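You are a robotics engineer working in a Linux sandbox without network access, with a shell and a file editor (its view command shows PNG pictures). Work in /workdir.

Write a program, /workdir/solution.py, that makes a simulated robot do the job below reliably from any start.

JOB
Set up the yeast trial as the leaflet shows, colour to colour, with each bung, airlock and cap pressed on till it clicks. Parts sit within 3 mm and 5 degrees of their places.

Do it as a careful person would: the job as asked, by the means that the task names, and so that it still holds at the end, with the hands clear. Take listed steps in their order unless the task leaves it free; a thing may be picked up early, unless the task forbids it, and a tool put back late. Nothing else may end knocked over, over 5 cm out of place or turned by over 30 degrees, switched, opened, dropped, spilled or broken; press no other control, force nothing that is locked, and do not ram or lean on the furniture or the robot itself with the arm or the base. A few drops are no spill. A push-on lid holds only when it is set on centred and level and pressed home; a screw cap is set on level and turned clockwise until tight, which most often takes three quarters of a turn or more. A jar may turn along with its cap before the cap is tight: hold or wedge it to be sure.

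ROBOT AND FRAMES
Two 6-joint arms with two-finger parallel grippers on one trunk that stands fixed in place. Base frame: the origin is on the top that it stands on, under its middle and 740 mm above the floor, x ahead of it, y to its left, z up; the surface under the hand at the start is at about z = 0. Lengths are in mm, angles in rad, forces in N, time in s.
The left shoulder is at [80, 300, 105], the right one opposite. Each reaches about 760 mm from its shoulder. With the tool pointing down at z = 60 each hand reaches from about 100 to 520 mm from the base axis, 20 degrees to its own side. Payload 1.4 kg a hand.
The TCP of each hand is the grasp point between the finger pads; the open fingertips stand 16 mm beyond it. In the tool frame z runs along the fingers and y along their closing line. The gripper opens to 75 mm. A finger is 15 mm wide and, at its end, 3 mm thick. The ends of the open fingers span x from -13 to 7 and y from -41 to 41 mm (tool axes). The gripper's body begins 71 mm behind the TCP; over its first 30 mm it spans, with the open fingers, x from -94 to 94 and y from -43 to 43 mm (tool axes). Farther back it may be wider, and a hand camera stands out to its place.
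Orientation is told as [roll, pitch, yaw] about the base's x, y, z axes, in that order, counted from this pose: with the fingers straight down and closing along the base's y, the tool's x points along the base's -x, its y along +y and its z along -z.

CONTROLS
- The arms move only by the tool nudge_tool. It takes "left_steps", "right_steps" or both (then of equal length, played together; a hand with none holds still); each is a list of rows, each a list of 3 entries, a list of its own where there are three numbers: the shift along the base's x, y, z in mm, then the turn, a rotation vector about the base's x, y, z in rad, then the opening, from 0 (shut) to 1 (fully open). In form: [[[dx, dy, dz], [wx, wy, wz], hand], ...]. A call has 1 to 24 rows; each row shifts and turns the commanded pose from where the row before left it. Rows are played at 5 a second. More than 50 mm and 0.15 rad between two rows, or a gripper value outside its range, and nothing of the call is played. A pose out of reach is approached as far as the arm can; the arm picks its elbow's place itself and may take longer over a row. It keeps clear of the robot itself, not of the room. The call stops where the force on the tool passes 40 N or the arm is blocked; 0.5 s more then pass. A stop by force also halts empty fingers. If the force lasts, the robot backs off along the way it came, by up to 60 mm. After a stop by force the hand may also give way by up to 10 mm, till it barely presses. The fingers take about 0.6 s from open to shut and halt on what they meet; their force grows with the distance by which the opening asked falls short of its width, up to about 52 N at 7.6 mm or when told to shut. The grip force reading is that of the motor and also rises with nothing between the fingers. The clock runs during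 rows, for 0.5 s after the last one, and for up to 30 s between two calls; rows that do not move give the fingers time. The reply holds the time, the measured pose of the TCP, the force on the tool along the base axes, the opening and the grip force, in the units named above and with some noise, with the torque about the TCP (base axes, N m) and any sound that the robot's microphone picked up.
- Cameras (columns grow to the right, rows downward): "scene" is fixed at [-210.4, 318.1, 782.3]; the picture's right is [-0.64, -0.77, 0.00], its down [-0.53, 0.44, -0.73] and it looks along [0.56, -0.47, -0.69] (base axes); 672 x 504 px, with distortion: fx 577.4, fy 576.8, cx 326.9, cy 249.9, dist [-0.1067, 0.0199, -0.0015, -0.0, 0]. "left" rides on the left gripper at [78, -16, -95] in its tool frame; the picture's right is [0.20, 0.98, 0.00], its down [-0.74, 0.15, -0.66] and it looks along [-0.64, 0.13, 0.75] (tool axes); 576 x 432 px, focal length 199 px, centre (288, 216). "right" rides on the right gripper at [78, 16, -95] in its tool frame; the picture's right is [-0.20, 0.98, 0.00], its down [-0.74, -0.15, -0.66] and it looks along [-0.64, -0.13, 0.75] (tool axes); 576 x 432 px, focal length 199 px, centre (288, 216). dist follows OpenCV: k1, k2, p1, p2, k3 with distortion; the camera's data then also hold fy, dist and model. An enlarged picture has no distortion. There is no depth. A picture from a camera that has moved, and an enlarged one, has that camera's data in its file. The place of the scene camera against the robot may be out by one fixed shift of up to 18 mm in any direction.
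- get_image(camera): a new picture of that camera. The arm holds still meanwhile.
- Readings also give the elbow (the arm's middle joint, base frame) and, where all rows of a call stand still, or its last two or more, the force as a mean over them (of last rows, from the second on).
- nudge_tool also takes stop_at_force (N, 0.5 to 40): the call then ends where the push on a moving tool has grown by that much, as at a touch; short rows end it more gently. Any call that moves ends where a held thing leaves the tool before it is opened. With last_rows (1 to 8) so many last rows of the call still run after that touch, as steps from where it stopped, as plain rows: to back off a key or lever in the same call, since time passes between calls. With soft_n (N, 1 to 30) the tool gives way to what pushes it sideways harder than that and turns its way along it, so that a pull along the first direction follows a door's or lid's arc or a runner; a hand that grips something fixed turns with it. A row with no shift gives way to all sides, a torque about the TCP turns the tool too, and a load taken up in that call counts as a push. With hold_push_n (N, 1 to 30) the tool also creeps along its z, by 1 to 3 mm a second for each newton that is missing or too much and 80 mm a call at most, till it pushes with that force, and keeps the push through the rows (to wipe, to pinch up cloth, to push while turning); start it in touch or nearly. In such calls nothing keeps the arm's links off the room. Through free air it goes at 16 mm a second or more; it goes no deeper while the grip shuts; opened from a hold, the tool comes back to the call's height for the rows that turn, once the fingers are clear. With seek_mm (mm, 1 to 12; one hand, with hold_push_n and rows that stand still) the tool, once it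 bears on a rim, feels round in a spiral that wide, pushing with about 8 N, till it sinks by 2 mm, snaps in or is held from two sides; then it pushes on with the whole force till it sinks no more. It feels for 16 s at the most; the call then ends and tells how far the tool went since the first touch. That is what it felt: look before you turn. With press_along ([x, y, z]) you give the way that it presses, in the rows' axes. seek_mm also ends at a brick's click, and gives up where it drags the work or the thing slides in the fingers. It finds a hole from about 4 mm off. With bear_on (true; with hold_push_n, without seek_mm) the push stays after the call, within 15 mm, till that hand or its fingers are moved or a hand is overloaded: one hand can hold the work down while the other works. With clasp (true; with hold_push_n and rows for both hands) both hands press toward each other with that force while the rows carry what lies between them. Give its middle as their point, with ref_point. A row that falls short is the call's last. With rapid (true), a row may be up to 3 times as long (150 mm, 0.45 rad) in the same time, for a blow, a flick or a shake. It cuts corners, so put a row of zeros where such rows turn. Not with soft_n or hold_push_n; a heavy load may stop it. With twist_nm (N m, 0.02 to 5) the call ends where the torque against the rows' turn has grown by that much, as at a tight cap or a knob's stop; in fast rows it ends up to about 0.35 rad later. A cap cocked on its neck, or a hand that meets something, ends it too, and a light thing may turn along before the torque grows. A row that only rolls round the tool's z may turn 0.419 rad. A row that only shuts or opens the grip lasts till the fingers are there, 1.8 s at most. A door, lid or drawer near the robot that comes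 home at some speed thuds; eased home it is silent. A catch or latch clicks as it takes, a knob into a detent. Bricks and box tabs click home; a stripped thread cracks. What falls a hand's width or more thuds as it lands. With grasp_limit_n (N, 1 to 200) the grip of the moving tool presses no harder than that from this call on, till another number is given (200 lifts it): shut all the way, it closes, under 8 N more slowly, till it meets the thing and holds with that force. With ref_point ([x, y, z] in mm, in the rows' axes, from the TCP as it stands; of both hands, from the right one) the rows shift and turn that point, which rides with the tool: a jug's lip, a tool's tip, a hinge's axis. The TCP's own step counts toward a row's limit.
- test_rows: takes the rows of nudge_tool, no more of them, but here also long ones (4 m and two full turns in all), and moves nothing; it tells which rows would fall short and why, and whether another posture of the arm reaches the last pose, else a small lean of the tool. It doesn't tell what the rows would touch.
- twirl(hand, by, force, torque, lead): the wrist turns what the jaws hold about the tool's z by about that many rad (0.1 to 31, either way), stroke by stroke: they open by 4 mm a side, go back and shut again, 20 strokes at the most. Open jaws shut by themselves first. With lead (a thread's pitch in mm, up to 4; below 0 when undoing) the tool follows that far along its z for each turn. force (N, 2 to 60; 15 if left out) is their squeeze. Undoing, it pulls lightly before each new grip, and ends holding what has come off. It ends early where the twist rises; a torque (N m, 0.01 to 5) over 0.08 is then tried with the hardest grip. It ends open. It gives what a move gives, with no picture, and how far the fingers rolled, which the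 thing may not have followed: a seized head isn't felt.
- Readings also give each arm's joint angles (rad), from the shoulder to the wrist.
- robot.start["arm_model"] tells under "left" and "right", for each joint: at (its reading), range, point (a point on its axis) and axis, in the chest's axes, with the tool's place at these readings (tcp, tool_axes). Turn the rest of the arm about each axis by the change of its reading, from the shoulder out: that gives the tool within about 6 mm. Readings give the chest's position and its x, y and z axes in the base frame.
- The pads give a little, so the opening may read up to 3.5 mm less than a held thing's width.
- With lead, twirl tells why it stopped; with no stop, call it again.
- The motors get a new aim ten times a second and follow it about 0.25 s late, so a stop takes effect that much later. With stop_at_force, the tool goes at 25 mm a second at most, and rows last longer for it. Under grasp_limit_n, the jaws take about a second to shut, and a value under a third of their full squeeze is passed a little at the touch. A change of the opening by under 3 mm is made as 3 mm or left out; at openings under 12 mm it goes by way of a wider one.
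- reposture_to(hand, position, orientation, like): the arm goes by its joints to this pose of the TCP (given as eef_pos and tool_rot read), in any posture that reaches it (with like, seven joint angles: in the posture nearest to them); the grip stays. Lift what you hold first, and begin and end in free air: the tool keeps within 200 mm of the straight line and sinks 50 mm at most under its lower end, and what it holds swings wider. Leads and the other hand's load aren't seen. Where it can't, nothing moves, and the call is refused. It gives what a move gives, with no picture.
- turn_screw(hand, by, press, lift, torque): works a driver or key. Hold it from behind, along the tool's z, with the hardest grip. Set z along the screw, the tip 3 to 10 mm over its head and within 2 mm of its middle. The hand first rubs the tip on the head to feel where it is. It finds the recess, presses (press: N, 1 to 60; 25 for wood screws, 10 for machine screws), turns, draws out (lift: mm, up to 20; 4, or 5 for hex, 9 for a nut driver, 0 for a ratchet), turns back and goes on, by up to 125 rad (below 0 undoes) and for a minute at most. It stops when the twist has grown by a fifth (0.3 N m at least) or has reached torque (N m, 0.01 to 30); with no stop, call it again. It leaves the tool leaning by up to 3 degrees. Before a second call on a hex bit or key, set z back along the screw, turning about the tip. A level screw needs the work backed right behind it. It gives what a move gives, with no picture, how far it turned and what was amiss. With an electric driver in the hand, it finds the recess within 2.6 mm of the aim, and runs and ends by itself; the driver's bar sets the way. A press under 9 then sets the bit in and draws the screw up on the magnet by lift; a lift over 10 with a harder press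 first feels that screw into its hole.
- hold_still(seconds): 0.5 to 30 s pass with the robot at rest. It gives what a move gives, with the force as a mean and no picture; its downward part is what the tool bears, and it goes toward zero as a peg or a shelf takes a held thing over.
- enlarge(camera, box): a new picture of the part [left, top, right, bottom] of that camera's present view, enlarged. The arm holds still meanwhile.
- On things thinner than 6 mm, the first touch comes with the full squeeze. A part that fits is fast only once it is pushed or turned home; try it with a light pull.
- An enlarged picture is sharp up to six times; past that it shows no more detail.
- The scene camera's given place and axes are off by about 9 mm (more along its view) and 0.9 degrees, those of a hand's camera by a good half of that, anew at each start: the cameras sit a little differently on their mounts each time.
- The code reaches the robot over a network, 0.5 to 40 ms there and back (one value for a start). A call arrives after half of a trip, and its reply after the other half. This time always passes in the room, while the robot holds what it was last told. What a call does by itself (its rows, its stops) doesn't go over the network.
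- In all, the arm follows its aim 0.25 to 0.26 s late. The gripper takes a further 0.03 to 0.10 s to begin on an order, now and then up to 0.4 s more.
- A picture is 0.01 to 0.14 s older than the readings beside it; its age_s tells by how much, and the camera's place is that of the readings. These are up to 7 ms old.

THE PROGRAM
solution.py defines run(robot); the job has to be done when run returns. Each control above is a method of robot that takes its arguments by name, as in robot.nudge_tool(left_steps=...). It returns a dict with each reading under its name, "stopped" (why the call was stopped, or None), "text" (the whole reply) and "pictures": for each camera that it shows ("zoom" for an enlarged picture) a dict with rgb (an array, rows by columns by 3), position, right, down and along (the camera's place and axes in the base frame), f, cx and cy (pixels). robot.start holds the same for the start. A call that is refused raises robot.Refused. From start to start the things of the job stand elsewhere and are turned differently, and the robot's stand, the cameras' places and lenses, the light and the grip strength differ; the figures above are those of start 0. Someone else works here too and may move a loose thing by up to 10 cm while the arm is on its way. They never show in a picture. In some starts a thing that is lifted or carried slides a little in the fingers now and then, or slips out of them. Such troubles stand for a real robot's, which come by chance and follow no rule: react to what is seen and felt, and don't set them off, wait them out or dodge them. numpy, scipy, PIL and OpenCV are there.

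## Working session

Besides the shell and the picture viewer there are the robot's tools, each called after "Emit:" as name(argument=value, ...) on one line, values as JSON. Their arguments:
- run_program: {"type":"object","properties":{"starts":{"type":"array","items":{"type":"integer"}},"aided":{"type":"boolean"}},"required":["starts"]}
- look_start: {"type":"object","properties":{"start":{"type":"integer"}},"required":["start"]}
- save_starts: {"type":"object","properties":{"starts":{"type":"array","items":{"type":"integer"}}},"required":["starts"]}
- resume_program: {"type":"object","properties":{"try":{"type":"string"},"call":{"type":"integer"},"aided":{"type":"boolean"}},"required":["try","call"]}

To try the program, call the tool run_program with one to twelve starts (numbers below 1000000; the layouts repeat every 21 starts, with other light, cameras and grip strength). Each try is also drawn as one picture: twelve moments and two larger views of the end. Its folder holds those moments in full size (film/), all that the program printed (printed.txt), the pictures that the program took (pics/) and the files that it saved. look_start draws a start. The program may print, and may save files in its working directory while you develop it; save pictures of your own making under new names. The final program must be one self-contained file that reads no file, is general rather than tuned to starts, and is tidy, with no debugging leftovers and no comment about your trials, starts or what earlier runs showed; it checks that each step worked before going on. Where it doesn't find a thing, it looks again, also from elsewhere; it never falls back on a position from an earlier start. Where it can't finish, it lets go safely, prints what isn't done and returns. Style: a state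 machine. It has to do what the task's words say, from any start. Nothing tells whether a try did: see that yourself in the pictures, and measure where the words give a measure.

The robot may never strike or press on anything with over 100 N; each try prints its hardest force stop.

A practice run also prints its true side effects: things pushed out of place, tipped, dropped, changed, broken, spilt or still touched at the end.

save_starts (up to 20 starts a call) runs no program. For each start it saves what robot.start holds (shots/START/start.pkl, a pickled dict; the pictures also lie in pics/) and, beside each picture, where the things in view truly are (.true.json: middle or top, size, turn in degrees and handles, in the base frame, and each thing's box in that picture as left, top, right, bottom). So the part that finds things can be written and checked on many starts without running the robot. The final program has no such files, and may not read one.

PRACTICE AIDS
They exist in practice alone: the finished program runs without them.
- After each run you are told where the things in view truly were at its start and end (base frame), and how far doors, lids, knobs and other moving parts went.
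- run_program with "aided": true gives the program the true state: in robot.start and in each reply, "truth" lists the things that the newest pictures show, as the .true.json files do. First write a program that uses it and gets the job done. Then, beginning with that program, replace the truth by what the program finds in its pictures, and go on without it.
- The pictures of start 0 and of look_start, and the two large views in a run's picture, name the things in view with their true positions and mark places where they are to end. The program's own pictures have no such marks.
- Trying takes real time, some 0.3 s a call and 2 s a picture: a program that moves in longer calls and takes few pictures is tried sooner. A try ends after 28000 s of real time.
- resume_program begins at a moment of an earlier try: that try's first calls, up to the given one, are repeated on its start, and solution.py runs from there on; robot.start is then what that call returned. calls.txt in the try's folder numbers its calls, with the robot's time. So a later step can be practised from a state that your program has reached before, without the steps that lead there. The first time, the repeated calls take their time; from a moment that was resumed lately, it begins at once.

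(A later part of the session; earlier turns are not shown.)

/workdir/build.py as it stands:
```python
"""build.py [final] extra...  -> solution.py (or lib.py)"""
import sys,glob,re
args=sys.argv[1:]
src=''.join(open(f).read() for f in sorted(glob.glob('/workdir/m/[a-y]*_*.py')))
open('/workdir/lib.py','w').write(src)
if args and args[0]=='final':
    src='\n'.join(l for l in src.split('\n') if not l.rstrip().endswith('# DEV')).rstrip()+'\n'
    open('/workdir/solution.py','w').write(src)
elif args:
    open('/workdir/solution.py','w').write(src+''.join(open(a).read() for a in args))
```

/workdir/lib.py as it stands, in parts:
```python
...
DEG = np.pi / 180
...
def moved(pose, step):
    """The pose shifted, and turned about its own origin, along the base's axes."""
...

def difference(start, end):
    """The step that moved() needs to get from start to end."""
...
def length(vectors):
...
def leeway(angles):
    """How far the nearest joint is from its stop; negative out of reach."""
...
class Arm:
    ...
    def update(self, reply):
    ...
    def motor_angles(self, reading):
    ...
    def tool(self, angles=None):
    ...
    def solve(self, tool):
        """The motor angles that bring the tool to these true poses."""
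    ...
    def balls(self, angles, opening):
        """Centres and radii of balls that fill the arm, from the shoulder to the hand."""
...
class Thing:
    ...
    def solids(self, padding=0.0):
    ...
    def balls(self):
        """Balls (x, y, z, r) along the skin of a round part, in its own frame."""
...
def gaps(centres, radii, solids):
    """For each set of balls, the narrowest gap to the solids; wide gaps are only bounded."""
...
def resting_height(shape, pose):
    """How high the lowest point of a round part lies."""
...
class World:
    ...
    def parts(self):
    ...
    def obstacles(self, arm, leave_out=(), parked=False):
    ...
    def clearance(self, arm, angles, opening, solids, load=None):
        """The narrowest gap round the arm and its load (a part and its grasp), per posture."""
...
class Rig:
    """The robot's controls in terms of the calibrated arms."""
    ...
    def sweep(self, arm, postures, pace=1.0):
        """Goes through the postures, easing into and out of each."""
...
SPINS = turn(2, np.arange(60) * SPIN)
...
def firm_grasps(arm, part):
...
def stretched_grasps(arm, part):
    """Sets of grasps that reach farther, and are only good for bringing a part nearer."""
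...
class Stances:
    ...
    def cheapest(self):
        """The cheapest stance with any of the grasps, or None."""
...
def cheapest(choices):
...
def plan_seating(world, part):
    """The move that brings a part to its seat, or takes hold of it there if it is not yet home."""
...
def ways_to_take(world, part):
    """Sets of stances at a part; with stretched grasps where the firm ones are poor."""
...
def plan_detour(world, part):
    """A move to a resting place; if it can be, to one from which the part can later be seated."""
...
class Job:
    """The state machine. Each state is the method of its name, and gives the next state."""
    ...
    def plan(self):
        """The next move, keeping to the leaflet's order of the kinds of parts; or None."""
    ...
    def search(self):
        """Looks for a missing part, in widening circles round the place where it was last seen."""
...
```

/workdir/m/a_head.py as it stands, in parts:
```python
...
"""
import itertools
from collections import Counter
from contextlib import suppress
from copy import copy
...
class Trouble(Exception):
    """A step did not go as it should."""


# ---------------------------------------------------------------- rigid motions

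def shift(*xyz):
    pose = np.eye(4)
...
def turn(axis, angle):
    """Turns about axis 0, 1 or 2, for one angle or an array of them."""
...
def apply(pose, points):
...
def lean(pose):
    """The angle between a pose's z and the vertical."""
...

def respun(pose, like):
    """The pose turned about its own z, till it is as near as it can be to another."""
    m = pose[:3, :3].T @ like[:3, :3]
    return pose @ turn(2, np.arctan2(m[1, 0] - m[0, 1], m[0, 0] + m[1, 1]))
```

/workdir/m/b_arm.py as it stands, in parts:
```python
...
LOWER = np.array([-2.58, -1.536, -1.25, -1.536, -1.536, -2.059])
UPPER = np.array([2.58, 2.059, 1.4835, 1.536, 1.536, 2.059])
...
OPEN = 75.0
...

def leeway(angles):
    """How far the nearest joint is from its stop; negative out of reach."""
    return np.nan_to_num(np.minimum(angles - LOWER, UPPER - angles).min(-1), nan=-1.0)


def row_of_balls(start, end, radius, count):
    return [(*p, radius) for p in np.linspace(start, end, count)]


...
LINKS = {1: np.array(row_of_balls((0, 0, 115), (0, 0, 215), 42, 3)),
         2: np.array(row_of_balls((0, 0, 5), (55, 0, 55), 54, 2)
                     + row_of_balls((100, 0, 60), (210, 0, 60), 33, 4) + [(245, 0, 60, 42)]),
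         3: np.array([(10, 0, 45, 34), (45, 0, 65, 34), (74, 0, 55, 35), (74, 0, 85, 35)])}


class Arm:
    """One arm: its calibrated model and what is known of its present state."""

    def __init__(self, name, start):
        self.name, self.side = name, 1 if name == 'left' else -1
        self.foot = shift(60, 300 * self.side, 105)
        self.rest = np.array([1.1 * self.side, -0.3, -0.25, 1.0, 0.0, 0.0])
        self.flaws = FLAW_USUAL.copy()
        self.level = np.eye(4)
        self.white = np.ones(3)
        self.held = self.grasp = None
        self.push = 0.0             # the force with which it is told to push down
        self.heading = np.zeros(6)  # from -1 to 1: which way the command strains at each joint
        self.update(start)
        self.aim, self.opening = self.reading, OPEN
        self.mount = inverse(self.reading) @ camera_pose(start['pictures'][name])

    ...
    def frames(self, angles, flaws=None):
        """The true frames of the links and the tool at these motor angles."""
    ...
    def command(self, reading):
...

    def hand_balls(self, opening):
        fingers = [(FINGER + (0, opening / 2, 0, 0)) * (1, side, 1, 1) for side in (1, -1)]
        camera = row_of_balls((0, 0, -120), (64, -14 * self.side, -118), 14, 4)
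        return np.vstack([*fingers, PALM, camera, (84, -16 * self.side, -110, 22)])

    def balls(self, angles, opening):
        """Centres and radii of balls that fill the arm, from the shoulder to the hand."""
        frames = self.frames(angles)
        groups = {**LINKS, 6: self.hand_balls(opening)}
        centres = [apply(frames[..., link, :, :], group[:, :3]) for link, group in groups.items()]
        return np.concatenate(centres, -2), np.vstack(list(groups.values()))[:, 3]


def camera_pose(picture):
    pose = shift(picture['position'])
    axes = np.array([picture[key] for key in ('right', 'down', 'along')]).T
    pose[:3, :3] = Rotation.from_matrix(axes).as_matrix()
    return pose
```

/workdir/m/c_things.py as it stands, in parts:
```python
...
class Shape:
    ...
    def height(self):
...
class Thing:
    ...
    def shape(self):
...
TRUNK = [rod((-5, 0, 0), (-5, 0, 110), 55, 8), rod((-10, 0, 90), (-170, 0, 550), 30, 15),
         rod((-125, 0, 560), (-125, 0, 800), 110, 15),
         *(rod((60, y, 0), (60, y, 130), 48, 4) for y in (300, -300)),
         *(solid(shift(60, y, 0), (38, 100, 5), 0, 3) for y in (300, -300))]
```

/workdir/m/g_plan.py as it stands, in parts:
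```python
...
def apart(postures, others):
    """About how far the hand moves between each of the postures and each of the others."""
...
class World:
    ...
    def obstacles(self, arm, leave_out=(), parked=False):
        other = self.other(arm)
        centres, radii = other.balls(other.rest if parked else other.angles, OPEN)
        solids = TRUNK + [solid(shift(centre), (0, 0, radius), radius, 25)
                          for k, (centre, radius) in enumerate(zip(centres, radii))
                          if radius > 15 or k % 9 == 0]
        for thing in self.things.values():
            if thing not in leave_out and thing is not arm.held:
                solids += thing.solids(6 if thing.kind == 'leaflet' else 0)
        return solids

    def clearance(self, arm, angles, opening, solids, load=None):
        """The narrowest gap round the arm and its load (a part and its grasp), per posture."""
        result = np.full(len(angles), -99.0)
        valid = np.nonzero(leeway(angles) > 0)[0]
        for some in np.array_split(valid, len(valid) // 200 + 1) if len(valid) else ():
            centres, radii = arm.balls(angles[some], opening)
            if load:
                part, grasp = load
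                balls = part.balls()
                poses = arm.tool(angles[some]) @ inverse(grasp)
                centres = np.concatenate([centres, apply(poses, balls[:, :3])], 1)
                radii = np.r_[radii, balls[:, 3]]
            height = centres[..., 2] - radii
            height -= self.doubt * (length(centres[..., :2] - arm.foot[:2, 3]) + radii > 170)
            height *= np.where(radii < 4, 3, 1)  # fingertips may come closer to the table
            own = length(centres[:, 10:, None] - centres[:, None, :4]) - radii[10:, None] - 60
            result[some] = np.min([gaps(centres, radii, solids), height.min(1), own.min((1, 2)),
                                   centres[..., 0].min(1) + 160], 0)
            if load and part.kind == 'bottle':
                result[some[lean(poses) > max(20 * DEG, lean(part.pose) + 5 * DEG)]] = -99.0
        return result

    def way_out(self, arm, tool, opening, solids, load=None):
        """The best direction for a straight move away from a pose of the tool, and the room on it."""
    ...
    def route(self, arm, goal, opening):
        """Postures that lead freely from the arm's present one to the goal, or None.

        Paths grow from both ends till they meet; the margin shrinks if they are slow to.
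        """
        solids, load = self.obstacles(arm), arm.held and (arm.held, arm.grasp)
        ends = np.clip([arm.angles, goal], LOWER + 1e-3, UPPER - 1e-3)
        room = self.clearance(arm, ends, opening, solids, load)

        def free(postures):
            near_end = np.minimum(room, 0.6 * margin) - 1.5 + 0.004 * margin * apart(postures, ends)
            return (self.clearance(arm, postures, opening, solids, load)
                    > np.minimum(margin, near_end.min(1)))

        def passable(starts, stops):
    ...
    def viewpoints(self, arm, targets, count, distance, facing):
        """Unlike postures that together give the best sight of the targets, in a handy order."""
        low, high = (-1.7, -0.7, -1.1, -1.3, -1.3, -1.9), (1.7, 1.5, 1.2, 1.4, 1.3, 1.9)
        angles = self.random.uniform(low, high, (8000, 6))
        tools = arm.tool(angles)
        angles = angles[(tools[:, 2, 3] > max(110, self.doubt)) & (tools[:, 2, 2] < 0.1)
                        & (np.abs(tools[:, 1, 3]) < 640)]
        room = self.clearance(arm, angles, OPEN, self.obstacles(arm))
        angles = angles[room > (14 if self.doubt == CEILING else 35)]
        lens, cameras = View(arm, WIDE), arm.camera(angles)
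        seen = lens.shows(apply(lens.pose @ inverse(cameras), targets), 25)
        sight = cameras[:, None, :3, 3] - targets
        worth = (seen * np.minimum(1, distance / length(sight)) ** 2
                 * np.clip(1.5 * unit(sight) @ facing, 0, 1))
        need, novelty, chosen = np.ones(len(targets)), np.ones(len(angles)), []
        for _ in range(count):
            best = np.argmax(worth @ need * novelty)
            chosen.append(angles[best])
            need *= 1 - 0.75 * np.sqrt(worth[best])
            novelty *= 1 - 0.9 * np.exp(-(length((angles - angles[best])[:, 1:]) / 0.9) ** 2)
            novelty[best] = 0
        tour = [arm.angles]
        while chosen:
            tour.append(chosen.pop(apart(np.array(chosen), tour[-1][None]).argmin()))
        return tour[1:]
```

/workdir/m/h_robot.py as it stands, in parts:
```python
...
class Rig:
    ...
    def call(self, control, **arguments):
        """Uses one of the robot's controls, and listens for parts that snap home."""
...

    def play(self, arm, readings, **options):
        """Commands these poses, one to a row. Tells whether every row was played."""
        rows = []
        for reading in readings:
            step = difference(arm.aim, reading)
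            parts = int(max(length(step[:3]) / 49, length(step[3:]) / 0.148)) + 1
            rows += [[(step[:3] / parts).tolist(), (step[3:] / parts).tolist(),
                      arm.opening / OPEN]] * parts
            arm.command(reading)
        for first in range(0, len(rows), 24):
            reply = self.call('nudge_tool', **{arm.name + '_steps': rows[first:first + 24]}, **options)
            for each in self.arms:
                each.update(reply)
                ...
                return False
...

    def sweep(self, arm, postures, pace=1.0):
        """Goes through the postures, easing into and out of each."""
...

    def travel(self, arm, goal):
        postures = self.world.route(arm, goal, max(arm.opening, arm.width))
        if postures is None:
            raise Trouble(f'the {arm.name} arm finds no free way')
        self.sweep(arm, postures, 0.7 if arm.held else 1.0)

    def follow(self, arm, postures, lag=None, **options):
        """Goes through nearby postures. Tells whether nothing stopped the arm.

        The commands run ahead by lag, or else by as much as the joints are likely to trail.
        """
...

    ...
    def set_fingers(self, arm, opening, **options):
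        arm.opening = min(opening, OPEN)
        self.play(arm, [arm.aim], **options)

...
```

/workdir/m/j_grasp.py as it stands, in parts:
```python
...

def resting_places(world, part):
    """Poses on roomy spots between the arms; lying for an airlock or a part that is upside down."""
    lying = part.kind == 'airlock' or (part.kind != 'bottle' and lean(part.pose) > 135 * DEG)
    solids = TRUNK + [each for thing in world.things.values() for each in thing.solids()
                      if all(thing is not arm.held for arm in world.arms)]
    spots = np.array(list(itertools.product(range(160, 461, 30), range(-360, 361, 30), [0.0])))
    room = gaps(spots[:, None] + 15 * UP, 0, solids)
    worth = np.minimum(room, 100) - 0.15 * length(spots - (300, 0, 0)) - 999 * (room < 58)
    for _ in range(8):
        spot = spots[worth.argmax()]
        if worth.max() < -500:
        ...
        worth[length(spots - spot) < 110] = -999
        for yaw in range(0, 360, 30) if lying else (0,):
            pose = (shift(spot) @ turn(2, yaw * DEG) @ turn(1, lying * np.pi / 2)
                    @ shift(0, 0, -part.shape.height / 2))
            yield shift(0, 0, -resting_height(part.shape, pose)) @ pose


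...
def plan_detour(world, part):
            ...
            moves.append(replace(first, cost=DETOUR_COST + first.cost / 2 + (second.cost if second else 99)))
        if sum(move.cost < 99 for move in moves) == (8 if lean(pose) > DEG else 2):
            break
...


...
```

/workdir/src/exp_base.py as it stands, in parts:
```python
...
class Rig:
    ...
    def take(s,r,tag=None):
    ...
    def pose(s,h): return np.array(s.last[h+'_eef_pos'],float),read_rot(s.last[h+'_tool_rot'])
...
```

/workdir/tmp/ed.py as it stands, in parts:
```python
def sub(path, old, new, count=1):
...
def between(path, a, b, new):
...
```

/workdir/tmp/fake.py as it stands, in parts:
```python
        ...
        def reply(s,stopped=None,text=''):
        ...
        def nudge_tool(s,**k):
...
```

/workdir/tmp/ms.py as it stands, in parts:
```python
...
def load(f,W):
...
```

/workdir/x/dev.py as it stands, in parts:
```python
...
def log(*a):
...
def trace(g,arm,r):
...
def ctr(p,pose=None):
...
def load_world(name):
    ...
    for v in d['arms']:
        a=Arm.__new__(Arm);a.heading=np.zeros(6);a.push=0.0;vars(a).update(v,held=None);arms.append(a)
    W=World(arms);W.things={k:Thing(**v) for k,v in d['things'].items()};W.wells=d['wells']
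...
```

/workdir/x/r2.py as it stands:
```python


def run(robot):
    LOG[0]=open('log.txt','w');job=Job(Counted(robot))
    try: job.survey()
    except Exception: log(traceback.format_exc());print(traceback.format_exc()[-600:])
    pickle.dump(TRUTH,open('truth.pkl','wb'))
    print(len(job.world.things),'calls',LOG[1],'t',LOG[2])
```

```bash
cd /workdir && ./lz 032_start152 329 363 | cut -c1-260; grep "^\[340" runs/032_start152/log.txt | cut -c1-200 | head -3; cat > tmp/c3.py <<'E'
from r2 import *
for f in ('state323','state331','state609'):
    W=load_world(f'runs/032_start152/{f}.pkl');p=W.things['yellow bung'];print(f,ctr(p),p.pose[:3,2].round(2))
    for t in W.things.values():
        if length(t.middle-p.middle)<200: print('   ',t,ctr(t),t.pose[:3,0].round(2))
    t=time.time();print([(k.arm.name,k.cheapest().cost) for k in ways_to_take(W,p)],plan_seating(W,p) is None,plan_detour(W,p) is None,time.time()-t)
    for a in W.arms:
        for G in [firm_grasps(a,p)]+stretched_grasps(a,p):
            tools=p.pose@SPINS@G.before[:,None];q=a.solve(tools);v=(leeway(q)>0.04);v2=v&(np.abs(tools[...,2,1])<.6)
            r=W.clearance(a,q[v2],54,W.obstacles(a,[p],True)) if v2.any() else np.array([-99])
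            print('     ',a.name,len(G.costs),v.sum(),v2.sum(),np.sort(r)[::-1][:5])
E
./py tmp/c3.py
```

```text
329 m yellow bung 0.94 1.0 1 [719.8 144.3 14.9] lean 62.5 d [4.7 1.9 -1.9] [727, 140, 16] tilt 63 yaw 102.0
329 TROUBLE the left arm cannot reach there
329 RECOVER yellow bung
329 LET_GO yellow bung
331 move yellow cap right leave 10.62 w 41 h 21.62 tilt 20 [-21.4 46.4 -29.2 53. 14. -43.6] [280. 60.]
336 m yellow cap 0.1 0.0 1 [532.7 -470.4 7.1] lean 0.4 d [-1.5 -2.9 -0.3] [535, -538, 8] tilt 0 yaw 5.0
336 TROUBLE the yellow cap is not where it was
336 RECOVER yellow cap
336 LET_GO yellow cap
339 SEARCH yellow cap
340 STOP stopped in row 2 (right hand): the force on the tool passed its limit at 40 N (the readings are from after the stop); the commanded pose is now the md one ['stops so far', 'stopped in row 
344 yellow True [('cap', 526, -536, 10, 0.83)]
344 yellow False [('cap', 525, -536, 11, 0.89)]
344 found yellow cap [525.6 -536.4 9.8] lean 0 [535, -538, 8] tilt 0 yaw 5.0
344 move blue cap right leave 10.57 w 41 h 22.0 tilt 0 [30.8 -15. 50.6 49.9 1.3 19.2] [280. 60.]
348 m blue cap 0.72 1.0 1 [184. -209.9 8. ] lean 0.4 d [0.4 2.1 0.1] [194, -213, 8] tilt 0 yaw -83.0
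350 m blue cap 0.73 1.0 1 [184.5 -209.9 7.7] lean 0.6 d [0.6 -0.1 -0.2] [194, -213, 8] tilt 0 yaw -83.0
353 grip 40.0 9.3 [0.3 0.3 0.2]
353 LIFT blue cap
355 m blue cap 0.81 1.0 0.77 [184.2 -208.7 60.2] lean 0.2 d [-0.8 -0.1 1.1] [194, -211, 60] tilt 0 yaw -83.0
355 CARRY blue cap
357 SET_DOWN blue cap
358 m blue cap 0.8 1.0 0.7 [289.8 54.7 34. ] lean 1.8 d [1.4 1.9 0.1] [300, 52, 34] tilt 2 yaw 46.0
360 RELEASE blue cap
362 CHECK blue cap
363 m blue cap 0.77 1.0 1 [279.3 58.6 9.2] lean 0.3 d [-0.6 -1.4 1.2] [290, 58, 8] tilt 0 yaw 46.0
363 move blue cap left leave 10.44 w 41 h 21.99 tilt 10 [-46.6 15.3 19.7 42.4 -1.7 -6.2] [160. 90.]
[340 693s] STOP stopped in row 2 (right hand): the force on the tool passed its limit at 40 N (the readings are from after the stop); the commanded pose is now the measured one ['stops so far', 'stopp
state323 [713.6 141.7  17.9] lean 57.2 [ 0.6 -0.6  0.5]
    yellow bung [713.6 141.7  17.9] lean 57.2 [ 0.3 -0.5 -0.8]
[('left', np.float64(4.874464541546545))] False True 0.718433141708374
      left 72 263 162 [17.  11.3 10.3  5.3  5.1]
      left 360 1307 807 [24.  22.9 18.9 18.2 17.7]
      right 72 19 0 [-99]
      right 360 122 0 [-99]
state331 [719.8 144.3  14.9] lean 62.5 [ 0.7 -0.5  0.5]
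    yellow bung [719.8 144.3  14.9] lean 62.5 [ 0.2 -0.5 -0.9]
[('left', np.float64(5.178917266470517))] True True 0.5416233539581299
      left 72 332 156 [ 9.1  9.   2.6  2.2 -3.9]
      left 360 1648 776 [16.  14.3 11.4 11.   9.9]
      right 72 2 0 [-99]
      right 360 39 0 [-99]
state609 [719.8 144.3  14.9] lean 62.5 [ 0.7 -0.5  0.5]
    yellow bung [719.8 144.3  14.9] lean 62.5 [ 0.2 -0.5 -0.9]
[('left', np.float64(5.178917266470517))] True True 0.5600829124450684
      left 72 332 156 [ 9.1  9.   2.6  2.2 -3.9]
      left 360 1648 776 [16.  14.3 11.4 11.   9.9]
      right 72 2 0 [-99]
      right 360 39 0 [-99]
```

```bash
cd /workdir && cat > tmp/c4.py <<'E'
from r2 import *
d,a0,b0=sys.argv[1],int(sys.argv[2]),int(sys.argv[3])
W=load_world(f'runs/{d}/{sys.argv[4] if len(sys.argv)>4 else "state"}.pkl');T=pickle.load(open(f'runs/{d}/trace.pkl','rb'))
for t in T:
    if a0<=t['n']<=b0:
        a=W.arms[t['arm']=='right'];q=a.motor_angles(t['reading']);c,r=a.balls(q[None],t['w'])
        near=[(str(th),round(float(gaps(c,r,th.solids())[0]))) for th in W.things.values() if gaps(c,r,th.solids())[0]<20]
        print(t['n'],t['arm'][0],round(t['t']),q/DEG,(a.motor_angles(t['aim'])-q)/DEG,a.tool(q)[:3,3].round(),t['f'].round(),near)
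E
./py tmp/c4.py 032_start152 332 343 state339; sed -n 337,342p runs/032_start152/calls.txt
```

```text
332 l 681 [ 56.1 -12.  -17.4  55.5   1.1   2.1] [ 6.9 -5.2  3.1  1.8 -1.1 -2.1] [237. 589. 377.] [0. 1. 2.] []
333 l 683 [ 62.9 -17.1 -14.8  57.    0.5   0.4] [ 0.1 -0.1  0.5  0.3 -0.5 -0.4] [192. 582. 382.] [1. 1. 0.] []
334 r 687 [-21.6  44.9 -38.2  63.9  13.2 -43. ] [-0.4  0.1  0.2 -0.5  0.9 -1.1] [ 523. -470.   72.] [ 1. -2.  1.] []
335 r 688 [-22.   45.  -35.8  61.2  13.9 -44.3] [-0.4  0.1 -0.5 -0.8  1.1 -0.8] [ 525. -473.   61.] [ 4. -2.  2.] []
337 r 690 [-22.5  46.8 -51.4  74.3  14.3 -44.9] [-0.5 -0.3  0.8  0.1  0.9 -0.8] [ 521. -476.  115.] [-4.  3. -1.] []
338 r 691 [-22.9  48.6 -59.2  77.8  14.2 -45.3] [-0.5 -0.1  0.1  3.1  1.  -0.8] [ 526. -483.  135.] [-3.  2. -2.] []
339 r 691 [-23.2  51.3 -67.2  74.4  14.2 -45.6] [-0.4 -0.8  2.2 10.7  1.  -0.8] [ 556. -499.  156.] [-2.  3. -3.] []
340 r 693 [-23.1  51.2 -63.4  74.3  14.4 -46.2] [  0.  -41.   41.1   3.    1.3 -33.5] [ 549. -495.  137.] [ 0. -0.  1.] []
341 r 698 [-33.7  15.9 -10.1  70.9   9.1  62.5] [-1.  -2.8  4.6 -3.2  1.8 -0.4] [ 398. -444.  153.] [ 2. -2. -0.] []
343 r 701 [-49.3  -0.1  28.8  -7.7  37.3  78.7] [-1.1 -1.2  3.1 -4.4  3.   0.9] [ 444. -533.  205.] [ 1. -2.  1.] []
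337 689.6 s nudge_tool
338 690.6 s nudge_tool
339 691.4 s nudge_tool
340 692.6 s nudge_tool
341 697.6 s nudge_tool
342 697.6 s get_image
```

```bash
cd /workdir && cat > x/t1.py <<'E'
def run(robot):
    rig=Rig(robot);a=rig.arms[1];T={t['n']:t for t in pickle.load(open('/workdir/runs/032_start152/trace.pkl','rb'))}
    rig.sweep(a,[np.r_[a.angles[0],a.rest[1:]]])
    g=a.motor_angles(T[337]['aim']);mid=np.r_[g[0],0,-.3,1.2,0,0]
    rig.sweep(a,[mid,g+np.array([0,-.1,.1,0,0,0]),g])
    def go(P,tag):
        rows=[];prev=a.aim
        for p in P:
            d=difference(prev,p);rows.append([d[:3].tolist(),d[3:].tolist(),1]);prev=p
        T=robot.test_rows(right_steps=rows)['text']
        r=robot.nudge_tool(right_steps=rows);a.update(r);a.aim=P[-1]
        print(tag,'TEST',T[:200],'\n  ',[l[:300] for l in r['text'].split('\n') if not l.startswith(('left','right_','chest','time','right joints'))],r['stopped'],r['time_s'],'\n   q',a.angles/DEG,np.array(r['right_joint angles'])/DEG,'aim',a.motor_angles(a.aim)/DEG,difference(a.reading,a.aim)[:3],a.force)
    for n in (338,339):
        d=difference(a.aim,T[n]['aim']);print(d)
        go([moved(a.aim,d*k) for k in (.5,1)],n)
    go([a.aim]*2,'zero')
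    go([moved(a.aim,difference(a.aim,T[337]['aim'])*k) for k in (.25,.5,.75,1)],'back')
E
python3 build.py x/dev.py x/t1.py
```

```text
(no output)
```

Emit:
run_program(starts=[152], aided=true)

```text
start 152: the program ran to its end; ended at 12 s after 10 calls; force stops 0; side effects: none; picture: runs/036_start152/film.png
truly, at the start (base frame, mm): red trial bottle middle [242.0, 81.0, 64.0], turned -156.0 degrees; yellow trial bottle middle [276.0, -174.0, 64.0], turned -104.0 degrees; blue trial bottle middle [494.0, -267.0, 64.0], turned 122.0 degrees; red bung middle [506.0, -44.0, 14.0], turned -30.0 degrees; red airlock middle [382.0, -431.0, 17.0], turned -131.0 degrees; red dust cap middle [306.0, -539.0, 8.0], turned -110.0 degrees; yellow airlock middle [266.0, -626.0, 17.0], turned 3.0 degrees; yellow dust cap middle [543.0, -469.0, 8.0], turned 6.0 degrees; blue bung middle [414.0, 66.0, 14.0], turned 160.0 degrees; blue airlock middle [239.0, -410.0, 17.0], turned 16.0 degrees; blue dust cap middle [194.0, -213.0, 8.0], turned -83.0 degrees; airlock stand middle [450.0, -490.0, 14.0], turned -90.0 degrees
truly, at the end (base frame, mm): red trial bottle middle [242.0, 81.0, 64.0], turned -156.0 degrees; yellow trial bottle middle [276.0, -174.0, 64.0], turned -104.0 degrees; blue trial bottle middle [494.0, -267.0, 64.0], turned 122.0 degrees; red bung middle [506.0, -44.0, 14.0], turned -30.0 degrees; red airlock middle [382.0, -431.0, 17.0], turned -131.0 degrees; red dust cap middle [306.0, -539.0, 8.0], turned -110.0 degrees; yellow bung middle [532.0, 193.0, 14.0], turned 109.0 degrees; yellow airlock middle [266.0, -626.0, 17.0], turned 3.0 degrees; yellow dust cap middle [543.0, -469.0, 8.0], turned 6.0 degrees; blue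 bung middle [414.0, 66.0, 14.0], turned 160.0 degrees; blue airlock middle [239.0, -410.0, 17.0], turned 16.0 degrees; airlock stand middle [450.0, -490.0, 14.0], turned -90.0 degrees; leaflet middle [667.0, -208.0, 133.0], turned -93.0 degrees
[-5.  -1.7 19.2 -0.   0.  -0. ]
338 TEST every row is in reach 
   [] None 9.0 
   q [-23.6  48.1 -57.9  77.7  15.  -45.7] [-23.4  48.2   0.   31.9  77.9  75.1 -45.6] aim [-23.4  48.5 -59.1  80.9  15.2 -46.1] [-8.6  4.8 -1.5] [-3.3  1.1 -2.8]
[-2.9 -0.6  9.4 -0.   0.  -0. ]
339 TEST every row is in reach 
   [] None 10.0 
   q [-23.6  49.6 -63.5  76.1  14.9 -45.8] [-23.5  49.6   0.   26.7  76.   75.1 -45.8] aim [-23.6  50.4 -65.   85.   15.3 -46.3] [-29.6  12.8  -9.5] [-3.4  2.2 -3.6]
zero TEST every row is in reach 
   [] None 10.9 
   q [-23.7  49.8 -63.7  76.2  14.8 -45.8] [-23.6  49.8   0.   26.3  76.2  75.  -45.9] aim [-23.6  50.4 -65.   85.   15.3 -46.3] [-29.7  13.7  -9.6] [-0.9  0.9 -1.6]
back TEST every row is in reach 
   [] None 12.3 
   q [-23.1  46.4 -50.3  75.   15.  -45.8] [-22.9  46.5   0.   39.7  75.1  75.  -45.8] aim [-23.   46.5 -50.6  74.4  15.1 -45.7] [ 3.5 -1.4  1.8] [ 3.8 -1.4  1.3]
```

```bash
cd /workdir && cat > x/t1.py <<'E'
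def run(robot):
    rig=Rig(robot);a=rig.arms[1]
    rig.sweep(a,[np.r_[a.angles[0],a.rest[1:]]]);rig.sweep(a,[np.array([-50,0,-20,60,0,0])*DEG])
    for q2,q3,q5,q6 in ((20,-30,15,-46),(35,-50,15,-46),(45,-60,15,-46),(50,-65,15,-46),(30,-65,15,-46),(50,-65,0,0),(50,-65,0,45),(55,-70,0,0)):
        o=[]
        for q4 in (60,72,78,82,85,87):
            g=np.array([-50,q2,q3,q4,q5,q6])*DEG
            try: rig.sweep(a,[g])
            except Trouble as e: o.append('STOP')
            o.append(str(((a.angles-g)/DEG)[1:4].round(1)).replace(' ',',').replace(',,',','))
        print(q2,q3,q5,q6,*o,a.force,rig.reply['right_moment'])
E
python3 build.py x/dev.py x/t1.py
```

```text
(no output)
```

Emit:
run_program(starts=[152], aided=true)

```text
start 152: the program ran to its end; ended at 73 s after 50 calls; force stops 0; side effects: none; picture: runs/037_start152/film.png
truly, at the start (base frame, mm): red trial bottle middle [242.0, 81.0, 64.0], turned -156.0 degrees; yellow trial bottle middle [276.0, -174.0, 64.0], turned -104.0 degrees; blue trial bottle middle [494.0, -267.0, 64.0], turned 122.0 degrees; red bung middle [506.0, -44.0, 14.0], turned -30.0 degrees; red airlock middle [382.0, -431.0, 17.0], turned -131.0 degrees; red dust cap middle [306.0, -539.0, 8.0], turned -110.0 degrees; yellow airlock middle [266.0, -626.0, 17.0], turned 3.0 degrees; yellow dust cap middle [543.0, -469.0, 8.0], turned 6.0 degrees; blue bung middle [414.0, 66.0, 14.0], turned 160.0 degrees; blue airlock middle [239.0, -410.0, 17.0], turned 16.0 degrees; blue dust cap middle [194.0, -213.0, 8.0], turned -83.0 degrees; airlock stand middle [450.0, -490.0, 14.0], turned -90.0 degrees
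truly, at the end (base frame, mm): red trial bottle middle [242.0, 81.0, 64.0], turned -156.0 degrees; yellow trial bottle middle [276.0, -174.0, 64.0], turned -104.0 degrees; blue trial bottle middle [494.0, -267.0, 64.0], turned 122.0 degrees; red bung middle [506.0, -44.0, 14.0], turned -30.0 degrees; red airlock middle [382.0, -431.0, 17.0], turned -131.0 degrees; red dust cap middle [306.0, -539.0, 8.0], turned -110.0 degrees; yellow bung middle [532.0, 193.0, 14.0], turned 109.0 degrees; yellow airlock middle [266.0, -626.0, 17.0], turned 3.0 degrees; yellow dust cap middle [543.0, -469.0, 8.0], turned 6.0 degrees; blue bung middle [414.0, 66.0, 14.0], turned 160.0 degrees; blue airlock middle [239.0, -410.0, 17.0], turned 16.0 degrees; airlock stand middle [450.0, -490.0, 14.0], turned -90.0 degrees; filter pad middle [360.0, -1111.0, 63.0], turned -90.0 degrees
20 -30 15 -46 [-0.3,0.2,-0.6] [-0.3,0.4,-0.7] [-0.1,-0.1,-0.3] [-0.1,-0.1,-0.5] [,0.1,-0.5,-0.2] [,0.,-0.1,-1.3] [ 1.1 -0.9  0.1] [-0.07, -0.04, -0.05]
35 -50 15 -46 [-0.7,1.2,0.4] [-0.7,1.5,-1.7] [-0.4,0.8,-1.3] [,0.3,-1.,-0.2] [,0.7,-1.2,-0.7] [-0.3,0.6,-2.7] [-1.9  2.3 -1.4] [-0.1, -0.05, 0.01]
45 -60 15 -46 [,0.8,-1.7,1.6] [,1.3,-2.3,0.9] [,1.2,-1.9,0.4] [,0.8,-1.,,0.2] [-0.1,0.,-2.6] [,0.7,-1.,-4.6] [ 2.1 -2.7 -0.2] [-0.26, -0.21, 0.0]
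50 -65 15 -46 [-0.3,0.4,0.4] [,0.2,-0.3,-0.7] [,0.3,-0.6,-0.5] [,0.8,-1.9,-2.1] [,0.5,-0.4,-4.,] [-0.9,2.2,-5.6] [ 1.5 -1.7 -0.3] [-0.19, -0.14, 0.0]
30 -65 15 -46 [,0.4,-0.2,1.,] [,1.3,-2.1,0.7] [,0.4,-0.4,-0.1] [,0.4,-1.1,0.,] [,0.3,-0.2,-0.8] [,0.2,0.,-3.3] [ 1.4 -1.3  0.6] [-0.17, -0.1, 0.02]
50 -65 0 0 [-0.4,1.,-0.1] [-0.2,0.3,-1.,] [,0.9,-1.9,0.2] [-1.3,2.4,-1.5] [-1.1,1.5,-4.9] [,2.,-3.9,-7.8] [ 0.6 -0.8 -1.7] [-0.48, -0.39, 0.04]
50 -65 0 45 [,2.4,-3.9,3.2] [,1.7,-3.9,1.3] [,2.,-4.3,0.5] [,1.2,-2.6,-3.4] [-0.2,0.6,-4.9] [,1.7,-2.9,-7.8] [ 1.5 -2.  -0.5] [-0.43, -0.36, -0.02]
55 -70 0 0 [,2.5,-3.9,3.2] [-2.6,4.1,-3.2] [-0.9,2.2,-1.6] [,0.2,-0.4,-4.,] [,2.4,-4.,-4.7] [,1.,-2.1,-8.6] [-0.2  1.1 -1.4] [-0.49, -0.36, -0.03]
```

```bash
cd /workdir && cat > tmp/e.py <<'E'
from ed import *
sub('m/a_head.py','import itertools\n','import itertools\nimport re\n')
sub('m/a_head.py','''    """A step did not go as it should."""
''','''    """A step did not go as it should."""


class Barred(Trouble):
    """A move was not made, because the robot would not have played it to its end."""
''')
sub('m/a_head.py','''


def respun''','''

def respun''')
between('m/b_arm.py','def leeway(angles):','def row_of_balls','''def leeway(angles):
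    """How far the nearest joint is from its stop; the wrist bends less far on a stretched arm."""
    room = np.minimum(angles - LOWER, UPPER - angles)
    room[..., 3] -= 0.45 * np.maximum(-0.7 - angles[..., 2], 0)
    return np.nan_to_num(room.min(-1), nan=-1.0)


''')
sub('m/b_arm.py','''                     + row_of_balls((100, 0, 60), (210, 0, 60), 33, 4) + [(245, 0, 60, 42)]),
''','''                     + row_of_balls((100, 0, 60), (210, 0, 60), 33, 4)
                     + row_of_balls((55, 0, 13), (245, 0, 60), 42, 6)),
''')
sub('m/b_arm.py','''(74, 0, 85, 35)])}
''','''(74, 0, 85, 35)])}
WRIST = len(LINKS[1]) + len(LINKS[2])  # the number of the wrist's first ball
# The balls that the robot keeps its hand out of, round the arm's foot and round its upper arm.
FOOT = np.array(row_of_balls((-5, 0, -105), (-5, 0, -25), 68, 4))
UPPER_ARM = np.array(row_of_balls((0, 0, 0), (0, 0, 264), 58, 7))
''')
sub('m/b_arm.py','''        self.held = self.grasp = None
''','''        self.held = self.grasp = None
        self.barred = []            # postures that the robot has declined to take
''')
sub('m/b_arm.py','''        return np.concatenate(centres, -2), np.vstack(list(groups.values()))[:, 3]
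''','''        return np.concatenate(centres, -2), np.vstack(list(groups.values()))[:, 3]

    def own_gap(self, angles, centres, radii):
        """For each posture, the narrowest gap from these balls to the arm's foot and upper arm."""
        links = ((self.foot, FOOT), (self.frames(angles)[:, 1], UPPER_ARM))
        return np.min([(length(centres[:, :, None] - apply(frame, group[:, :3])[..., None, :, :])
                        - radii[:, None] - group[:, 3]).min((1, 2)) for frame, group in links], 0)
''')
sub('m/c_things.py','(38, 100, 5), 0, 3)','(42, 102, 10), 0, 6)')
sub('m/g_plan.py','valid = np.nonzero(leeway(angles) > 0)[0]','valid = np.nonzero(leeway(angles) > -0.3)[0]')
sub('m/g_plan.py','''            own = length(centres[:, 10:, None] - centres[:, None, :4]) - radii[10:, None] - 60
            result[some] = np.min([gaps(centres, radii, solids), height.min(1), own.min((1, 2)),
                                   centres[..., 0].min(1) + 160], 0)
''','''            result[some] = np.min([gaps(centres, radii, solids), height.min(1),
                                   arm.own_gap(angles[some], centres[:, WRIST:], radii[WRIST:]),
                                   centres[..., 0].min(1) + 160], 0)
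            if arm.barred:
                away = apart(angles[some], np.array(arm.barred)).min(1)
                result[some] = np.minimum(result[some], away / 3 - 10)
''')
sub('m/g_plan.py','ends = np.clip([arm.angles, goal], LOWER + 1e-3, UPPER - 1e-3)','ends = np.array([arm.angles, goal])')
sub('m/g_plan.py','''                        & (np.abs(tools[:, 1, 3]) < 640)]''','''                        & (np.abs(tools[:, 1, 3]) < 640) & (leeway(angles) > 0.05)]''')
between('m/h_robot.py','    def play(self','    def sweep(self','''    def nudge(self, arm, steps, **options):
        """Plays one call's rows. Tells whether all of them were played."""
        reply = self.call('nudge_tool', **arm.rows(steps), **options)
        for each in self.arms:
            each.update(reply)
        self.reply = reply  # DEV
        trace(self, arm, reply)  # DEV
        if reply['stopped'] or re.search('measured one|out of reach', reply['text']):
            log('STOP', reply['stopped'], [k for k in reply if k not in self.robot.start and 'mean' not in k and 'allow' not in k])  # DEV
            arm.aim, arm.heading = arm.reading, np.zeros(6)
            return False
        return True

    def play(self, arm, readings, **options):
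        """Commands these poses in turn, and asks first whether the robot will. Tells whether it did."""
        aims = [arm.aim]
        for reading in readings:
            start, step = aims[-1], difference(aims[-1], reading)
            count = int(max(length(step[:3]) / 49, length(step[3:]) / 0.148)) + 1
            aims += [moved(start, step * (k + 1) / count) for k in range(count)]
        for first in range(0, len(aims) - 1, 24):
            some = np.array(aims[first:first + 25])
            steps = difference(some[:-1], some[1:])
            verdict = self.call('test_rows', **arm.rows(steps))['text']
            if short := re.search(r'fall short: rows? ([\\d, ]*\\d)', verdict):
                log('BARRED', arm.name, len(steps), verdict[:230], arm.motor_angles(some[int(short[1].split(',')[0])]) / DEG)  # DEV
                arm.barred += [arm.motor_angles(some[int(row)]) for row in short[1].split(',')]
                raise Barred(f'the {arm.name} arm would fall short')
            for aim in some[1:]:
                arm.command(aim)
            if not self.nudge(arm, steps, **options):
                return False
        return True

''')
sub('m/b_arm.py','''    def hand_balls(self, opening):''','''    def rows(self, steps):
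        return {self.name + '_steps': [[step[:3].tolist(), step[3:].tolist(), self.opening / OPEN]
                                       for step in steps]}

    def hand_balls(self, opening):''')
between('m/h_robot.py','    def travel(self','    def follow(self','''    def travel(self, arm, goal):
        for _ in range(4):
            postures = self.world.route(arm, goal, max(arm.opening, arm.width))
            if postures is None:
                break
            with suppress(Barred):
                return self.sweep(arm, postures, 0.7 if arm.held else 1.0)
        raise Trouble(f'the {arm.name} arm finds no free way')

''')
sub('m/h_robot.py','self.play(arm, [arm.aim], **options)','self.nudge(arm, np.zeros((1, 6)), **options)')
between('m/j_grasp.py','def resting_places','    solids = TRUNK','''def resting_places(world, part):
    """Poses on roomy spots between the arms: as the part should lie, and else as it does lie.

    A part that is upside down is turned over in two moves, so it should lie on its side.
    """
    lying = part.kind == 'airlock' or (part.kind != 'bottle' and lean(part.pose) > 135 * DEG)
    tilts = [lying * np.pi / 2]
    if abs(lean(part.pose) - tilts[0]) > 20 * DEG and not any(arm.held for arm in world.arms):
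        tilts.append(lean(part.pose))
''')
sub('m/j_grasp.py','''        for yaw in range(0, 360, 30) if lying else (0,):
            pose = (shift(spot) @ turn(2, yaw * DEG) @ turn(1, lying * np.pi / 2)
                    @ shift(0, 0, -part.shape.height / 2))
            yield shift(0, 0, -resting_height(part.shape, pose)) @ pose
''','''        for tilt in tilts:
            for yaw in range(0, 360, 30) if np.sin(tilt) > 0.2 else (0,):
                pose = shift(spot) @ turn(2, yaw * DEG) @ turn(1, tilt) @ shift(0, 0, -part.shape.height / 2)
                yield shift(0, 0, -resting_height(part.shape, pose)) @ pose
''')
sub('m/j_grasp.py','for move in moves) == (8 if','for move in moves) >= (8 if')
sub('x/dev.py','a.push=0.0;vars(a)','a.push=0.0;a.barred=[];vars(a)')
E
cat tmp/ed.py; PYTHONPATH=tmp python3 tmp/e.py; grep -n "balls(\|\[10:\|:4\]" m/d*.py m/e*.py m/f*.py m/g*.py | cut -c1-170
cat > tmp/s5.py <<'E'
from s1 import *
X=[]
for n,op,Q,i,w in S:
    if w and 'meet' not in w: continue
    if w and i>0: X.append((n,Q[i],1))
    for j in range(max(i-2,3),i) if w else (23,): X.append((n,Q[j],0))
W.things={}
for a in W.arms: a.angles=a.rest
g=np.zeros(len(X));Y=np.array([x[2] for x in X])
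for a in W.arms:
    k=[i for i,x in enumerate(X) if x[0]==a.name];q=np.array([X[i][1] for i in k]);c,r=a.balls(q,75)
    g[k]=np.minimum(gaps(c[:,3:],r[3:],W.obstacles(a)),a.own_gap(q,c[:,WRIST:],r[WRIST:]))
for lo,hi in zip([-99,-12,-6,-3,0,3,6,9,12,18,25],[-12,-6,-3,0,3,6,9,12,18,25,999]):
    m=(g>=lo)&(g<hi);print(lo,hi,m.sum(),Y[m].sum())
a=W.arms[1]
for q in [(-52.2,-30.1,60.8,62.2,29.6,-90.5),(-35.7,-15.6,52.7,59.,0.4,21.6),(38.4,-20.,55.7,60.,-29.7,90.1),(-95,-38,58,59,30,-79),(-107,-36,59,64,40,-92),(30.8,-15.,50.6,49.9,1.3,19.2)]:
    q=np.array([q])*DEG;c,r=a.balls(q,63);print(a.own_gap(q,c[:,WRIST:],r[WRIST:]),gaps(c[:,3:],r[3:],TRUNK))
E
./py tmp/s5.py
```

```text
def sub(path, old, new, count=1):
    path='/workdir/m/'+path
    s=open(path).read()
    assert old in s, (path, old)
    open(path,'w').write(s.replace(old,new,count))
def between(path, a, b, new):
    path='/workdir/m/'+path
    s=open(path).read()
    i=s.index(a); j=s.index(b,i) if b else len(s)
    open(path,'w').write(s[:i]+new+s[j:])
m/d_view.py:52:                centres, radii = arm.balls(angles, opening)
m/d_view.py:85:    pixels = np.vstack([view.rgb[::4, ::4].reshape(-1, 3) for view in views]).astype(float)
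m/f_find.py:66:        agreed[(local[..., :2] < np.add(thing.shape.solids[0][2:4], 8)).all(-1)] = 0
m/f_find.py:177:    return sum(0.1 * (grey[-4:].mean() - grey[:4].mean()) / (grey.mean() + 10)
m/g_plan.py:69:        centres, radii = other.balls(other.rest if parked else other.angles, OPEN)
m/g_plan.py:83:            centres, radii = arm.balls(angles[some], opening)
m/g_plan.py:86:                balls = part.balls()
m/g_plan.py:93:            own = length(centres[:, 10:, None] - centres[:, None, :4]) - radii[10:, None] - 60
m/g_plan.py:104:            balls = load[0].balls()Traceback (most recent call last):
  File "/workdir/tmp/e.py", line 2, in <module>
    sub('m/a_head.py','import itertools\n','import itertools\nimport re\n')
    ~~~^^^^^^^^^^^^^^^^^^^^^^^^^^^^^^^^^^^^^^^^^^^^^^^^^^^^^^^^^^^^^^^^^^^^
  File "/workdir/tmp/ed.py", line 3, in sub
    s=open(path).read()
      ~~~~^^^^^^
FileNotFoundError: [Errno 2] No such file or directory: '/workdir/m/m/a_head.py'
Traceback (most recent call last):
  File "/workdir/tmp/s5.py", line 12, in <module>
    g[k]=np.minimum(gaps(c[:,3:],r[3:],W.obstacles(a)),a.own_gap(q,c[:,WRIST:],r[WRIST:]))
                                                       ^^^^^^^^^
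AttributeError: 'Arm' object has no attribute 'own_gap'
```

```bash
cd /workdir && sed -i "s#('m/#('#; s#sub('x/dev.py'#sub('../x/dev.py'#" tmp/e.py && PYTHONPATH=tmp python3 tmp/e.py && ./py tmp/s5.py && sed -n 40,62p m/d_view.py
```

```text
-99 -12 1106 546
-12 -6 398 57
-6 -3 196 30
-3 0 169 12
0 3 140 13
3 6 128 10
6 9 110 7
9 12 94 4
12 18 174 7
18 25 149 7
25 999 1722 1
[-5.7] [7.5]
[-2.2] [10.8]
[14.] [30.5]
[4.2] [19.4]
[-0.6] [17.6]
[7.5] [25.6]
        return local[..., :2] / depth[..., None] * self.focal + self.centre, depth

    def rays(self, pixels):
        flat = (pixels - self.centre) / self.focal
        return unit(np.c_[flat, np.ones(len(flat))] @ self.pose[:3, :3].T)

    def hidden(self):
        """The pixels that the robot's own arms cover."""
        if 'hidden' not in self.cache:
            mask = np.zeros(self.rgb.shape[:2], np.uint8)
            for arm, angles, opening in filter(None, [(self.arm, self.angles, self.opening),
                                                      self.other]):
                centres, radii = arm.balls(angles, opening)
                pixels, depth = self.project(centres)
                stretch = length(centres - self.eye) / depth
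                for k in np.nonzero((depth > radii + 8) & (stretch < 2.5))[0]:
                    size = (radii[k] + 2) * self.focal / depth[k] * np.sqrt(stretch[k])
                    cv2.circle(mask, pixels[k].astype(int).tolist(), int(size), 1, -1)
            self.cache['hidden'] = cv2.morphologyEx(mask, cv2.MORPH_CLOSE, np.ones((9, 9)))
        return self.cache['hidden']

    def shows(self, points, border=3, past_hand=True):
        pixels, depth = self.project(points)
```

```bash
cd /workdir && cat > tmp/c5.py <<'E'
from r2 import *
for f in sys.argv[1:]:
    W=load_world(f'runs/{f}.pkl');J=Job.__new__(Job);J.world=W;J.tries=Counter();J.vetted=set(W.parts())
    for a in W.arms: a.angles=a.rest.copy()
    t=time.time();m=J.plan()
    if not m: print(f,None);continue
    a=m.take.arm;q=a.solve(m.take.tool)[None];c,r=a.balls(q,m.take.opening)
    print(f,m.part,ctr(m.part),a.name,m.role,round(m.cost,1),q[0]/DEG,'own',a.own_gap(q,c[:,WRIST:],r[WRIST:]),gaps(c[:,3:],r[3:],TRUNK),m.goal[:2,3],round(lean(m.goal)/DEG),round(time.time()-t,1))
E
ls runs/032_start161/state4[5-9]* runs/032_start162/state4[3-9]*; ./py tmp/c5.py 032_start152/state331 032_start155/state515 032_start157/state396 032_start161/$(cd runs/032_start161; ls state4[67]* | tail -1 | sed s/.pkl//) 032_start162/$(cd runs/032_start162; ls state4[45]* | head -1 | sed s/.pkl//); cat tmp/p1.py
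```

```text
runs/032_start161/state455.pkl
runs/032_start161/state475.pkl
runs/032_start161/state490.pkl
runs/032_start162/state450.pkl
runs/032_start162/state465.pkl
runs/032_start162/state474.pkl
runs/032_start162/state491.pkl
032_start152/state331 yellow bung [719.8 144.3  14.9] lean 62.5 left leave 13.9 [-13.7  69.9 -60.5  27.7  -3.9  19.3] own [199.8] [161.3] [286.2  70.8] 63 1.6
032_start155/state515 blue cap [583.3 -34.7   8. ] lean 0.0 right leave 11.1 [ 26.7  60.3 -50.2  52.5  -0.7   4.7] own [182.9] [107.8] [340. -90.] 0 1.0
032_start157/state396 yellow cap [ 212.7 -237.6    7.5] lean 0.0 right seat 3.8 [ 38.4 -20.   55.7  60.  -29.7  90.1] own [29.9] [30.] [ 384.9 -195.6] 0 0.9
032_start161/state475 yellow cap [ 109.5 -433.4    7.7] lean 0.0 right leave 10.7 [-82.8  -5.4  45.8  56.3   2.5  15.4] own [11.5] [12.2] [280.  60.] 0 1.6
032_start162/state450 yellow cap [ 168.2 -325.7    7.9] lean 0.0 right leave 10.9 [-39.1  -5.4  50.9  60.5   4.8  26.5] own [10.6] [26.3] [280.  60.] 0 1.6
from r2 import *
def desc(m):
    g=m.take.grasp
    al=np.degrees(np.arctan2(length(g[:2,2])*np.sign(-g[2,0]),-g[2,2]))
    x='' if m.role=='seat' else f" w{m.take.width} h{g[2,3]:.0f} {m.part.kind} @{m.goal[0,3]:.0f},{m.goal[1,3]:.0f}"
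    return f"{m.take.arm.name[0]}{al:.0f}{dict(seat='',leave='>')[m.role]}({m.cost:.0f}{x})"
for s in map(int,sys.argv[1:]):
    W=real(s) if s>100 else tworld(s);out=[];t0=time.time()
    if s==114: W.wells={c:shift(x*np.sign(W.wells['red'][0,3] or 1),0,WELL_FLOOR) for c,x in zip(COLOURS,(95,0,-95))}
    J=Job.__new__(Job);J.world=W;J.tries=Counter();J.vetted=set()
    for k,c in W.missing():
        p=W.things[f'{c} {k}']=Thing(k,c,shift(-300,0,0));J.vetted.add(p)
    for i in range(24):
        for p in W.parts():
            if p.pose[0,3]<-299 and (p.kind=='bottle' or W.support(p).home): p.pose=W.seat(p);p.home=True
        m=J.plan()
        if m is None: break
        J.vetted.discard(m.part)
        out.append(m.part.colour[0]+':'+desc(m));m.part.pose=m.goal;m.part.home=m.role=='seat'
    print(s,' '.join(out),'LEFT',[str(p) for p in W.parts() if not p.home],round(time.time()-t0),flush=True)
```

```bash
cd /workdir && python3 build.py && (OMP_NUM_THREADS=1 OPENBLAS_NUM_THREADS=1 PYTHONPATH=.:tmp python3 tmp/p1.py 0 1 2 3 4 5 6 7 8 9 > tmp/o1.txt 2>&1 & OMP_NUM_THREADS=1 OPENBLAS_NUM_THREADS=1 PYTHONPATH=.:tmp python3 tmp/p1.py 10 11 12 13 14 15 16 17 18 19 > tmp/o2.txt 2>&1; wait); cat tmp/o1.txt tmp/o2.txt | sed -E 's/[ryb]:[lr]-?[0-9]+\(([0-9])\) //g' | cut -c1-330
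```

```text
Traceback (most recent call last):
  File "/workdir/tmp/p1.py", line 1, in <module>
    from r2 import *
  File "/workdir/tmp/r2.py", line 1, in <module>
    from w import *
  File "/workdir/tmp/w.py", line 1, in <module>
    from dv import *
  File "/workdir/tmp/dv.py", line 1, in <module>
    from lib import *
  File "/workdir/lib.py", line 15, in <module>
    import cv2
ModuleNotFoundError: No module named 'cv2'
Traceback (most recent call last):
  File "/workdir/tmp/p1.py", line 1, in <module>
    from r2 import *
  File "/workdir/tmp/r2.py", line 1, in <module>
    from w import *
  File "/workdir/tmp/w.py", line 1, in <module>
    from dv import *
  File "/workdir/tmp/dv.py", line 1, in <module>
    from lib import *
  File "/workdir/lib.py", line 15, in <module>
    import cv2
ModuleNotFoundError: No module named 'cv2'
```

```bash
cd /workdir && (./py tmp/p1.py 0 1 2 3 4 5 6 7 8 9 > tmp/o1.txt 2>&1 & sleep 2; ./py tmp/p1.py 10 11 12 13 14 15 16 17 18 19 > tmp/o2.txt 2>&1; wait); cat tmp/o1.txt tmp/o2.txt | sed -E 's/[ryb]:[lr]-?[0-9]+\(([0-9])\) //g' | cut -c1-330
```

```text
0 r:r-110>(13 w34 h57 airlock @378,38) LEFT [] 14
1 LEFT [] 14
2 b:r-70>(11 w34 h61 airlock @272,188) LEFT [] 18
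3 LEFT [] 14
4 LEFT [] 11
5 LEFT [] 13
6 LEFT [] 16
7 LEFT [] 14
8 r:l50>(15 w41 h19 cap @220,-150) y:r-104>(17 w9 h5 airlock @310,-284) LEFT [] 23
9 b:r-80(13) LEFT [] 33
10 b:r0>(11 w41 h22 cap @250,60) LEFT [] 15
11 b:r138>(14 w9 h3 airlock @242,-128) y:r90(11) LEFT [] 27
12 LEFT [] 14
13 r:r140>(14 w34 h42 airlock @182,98) b:r100>(13 w34 h36 airlock @272,-158) LEFT [] 35
14 LEFT [] 14
15 y:r-20>(11 w41 h21 cap @220,-120) LEFT [] 19
16 y:r-80>(11 w34 h60 airlock @160,14) LEFT [] 15
17 LEFT [] 15
18 b:l50>(8 w35 h123 bottle @460,60) b:r50>(8 w35 h123 bottle @310,150) b:r50>(8 w35 h123 bottle @430,60) b:l40>(8 w35 h124 bottle @310,30) b:l40>(8 w35 h124 bottle @460,60) b:r50>(8 w35 h123 bottle @310,150) b:r50>(8 w35 h123 bottle @430,60) b:l40>(8 w35 h124 bottle @310,30) b:l40>(8 w35 h124 bottle @460,60) b:r50>(8 w35 h123 b
19 y:r-38>(18 w34 h93 airlock @288,-338) LEFT [] 23
```

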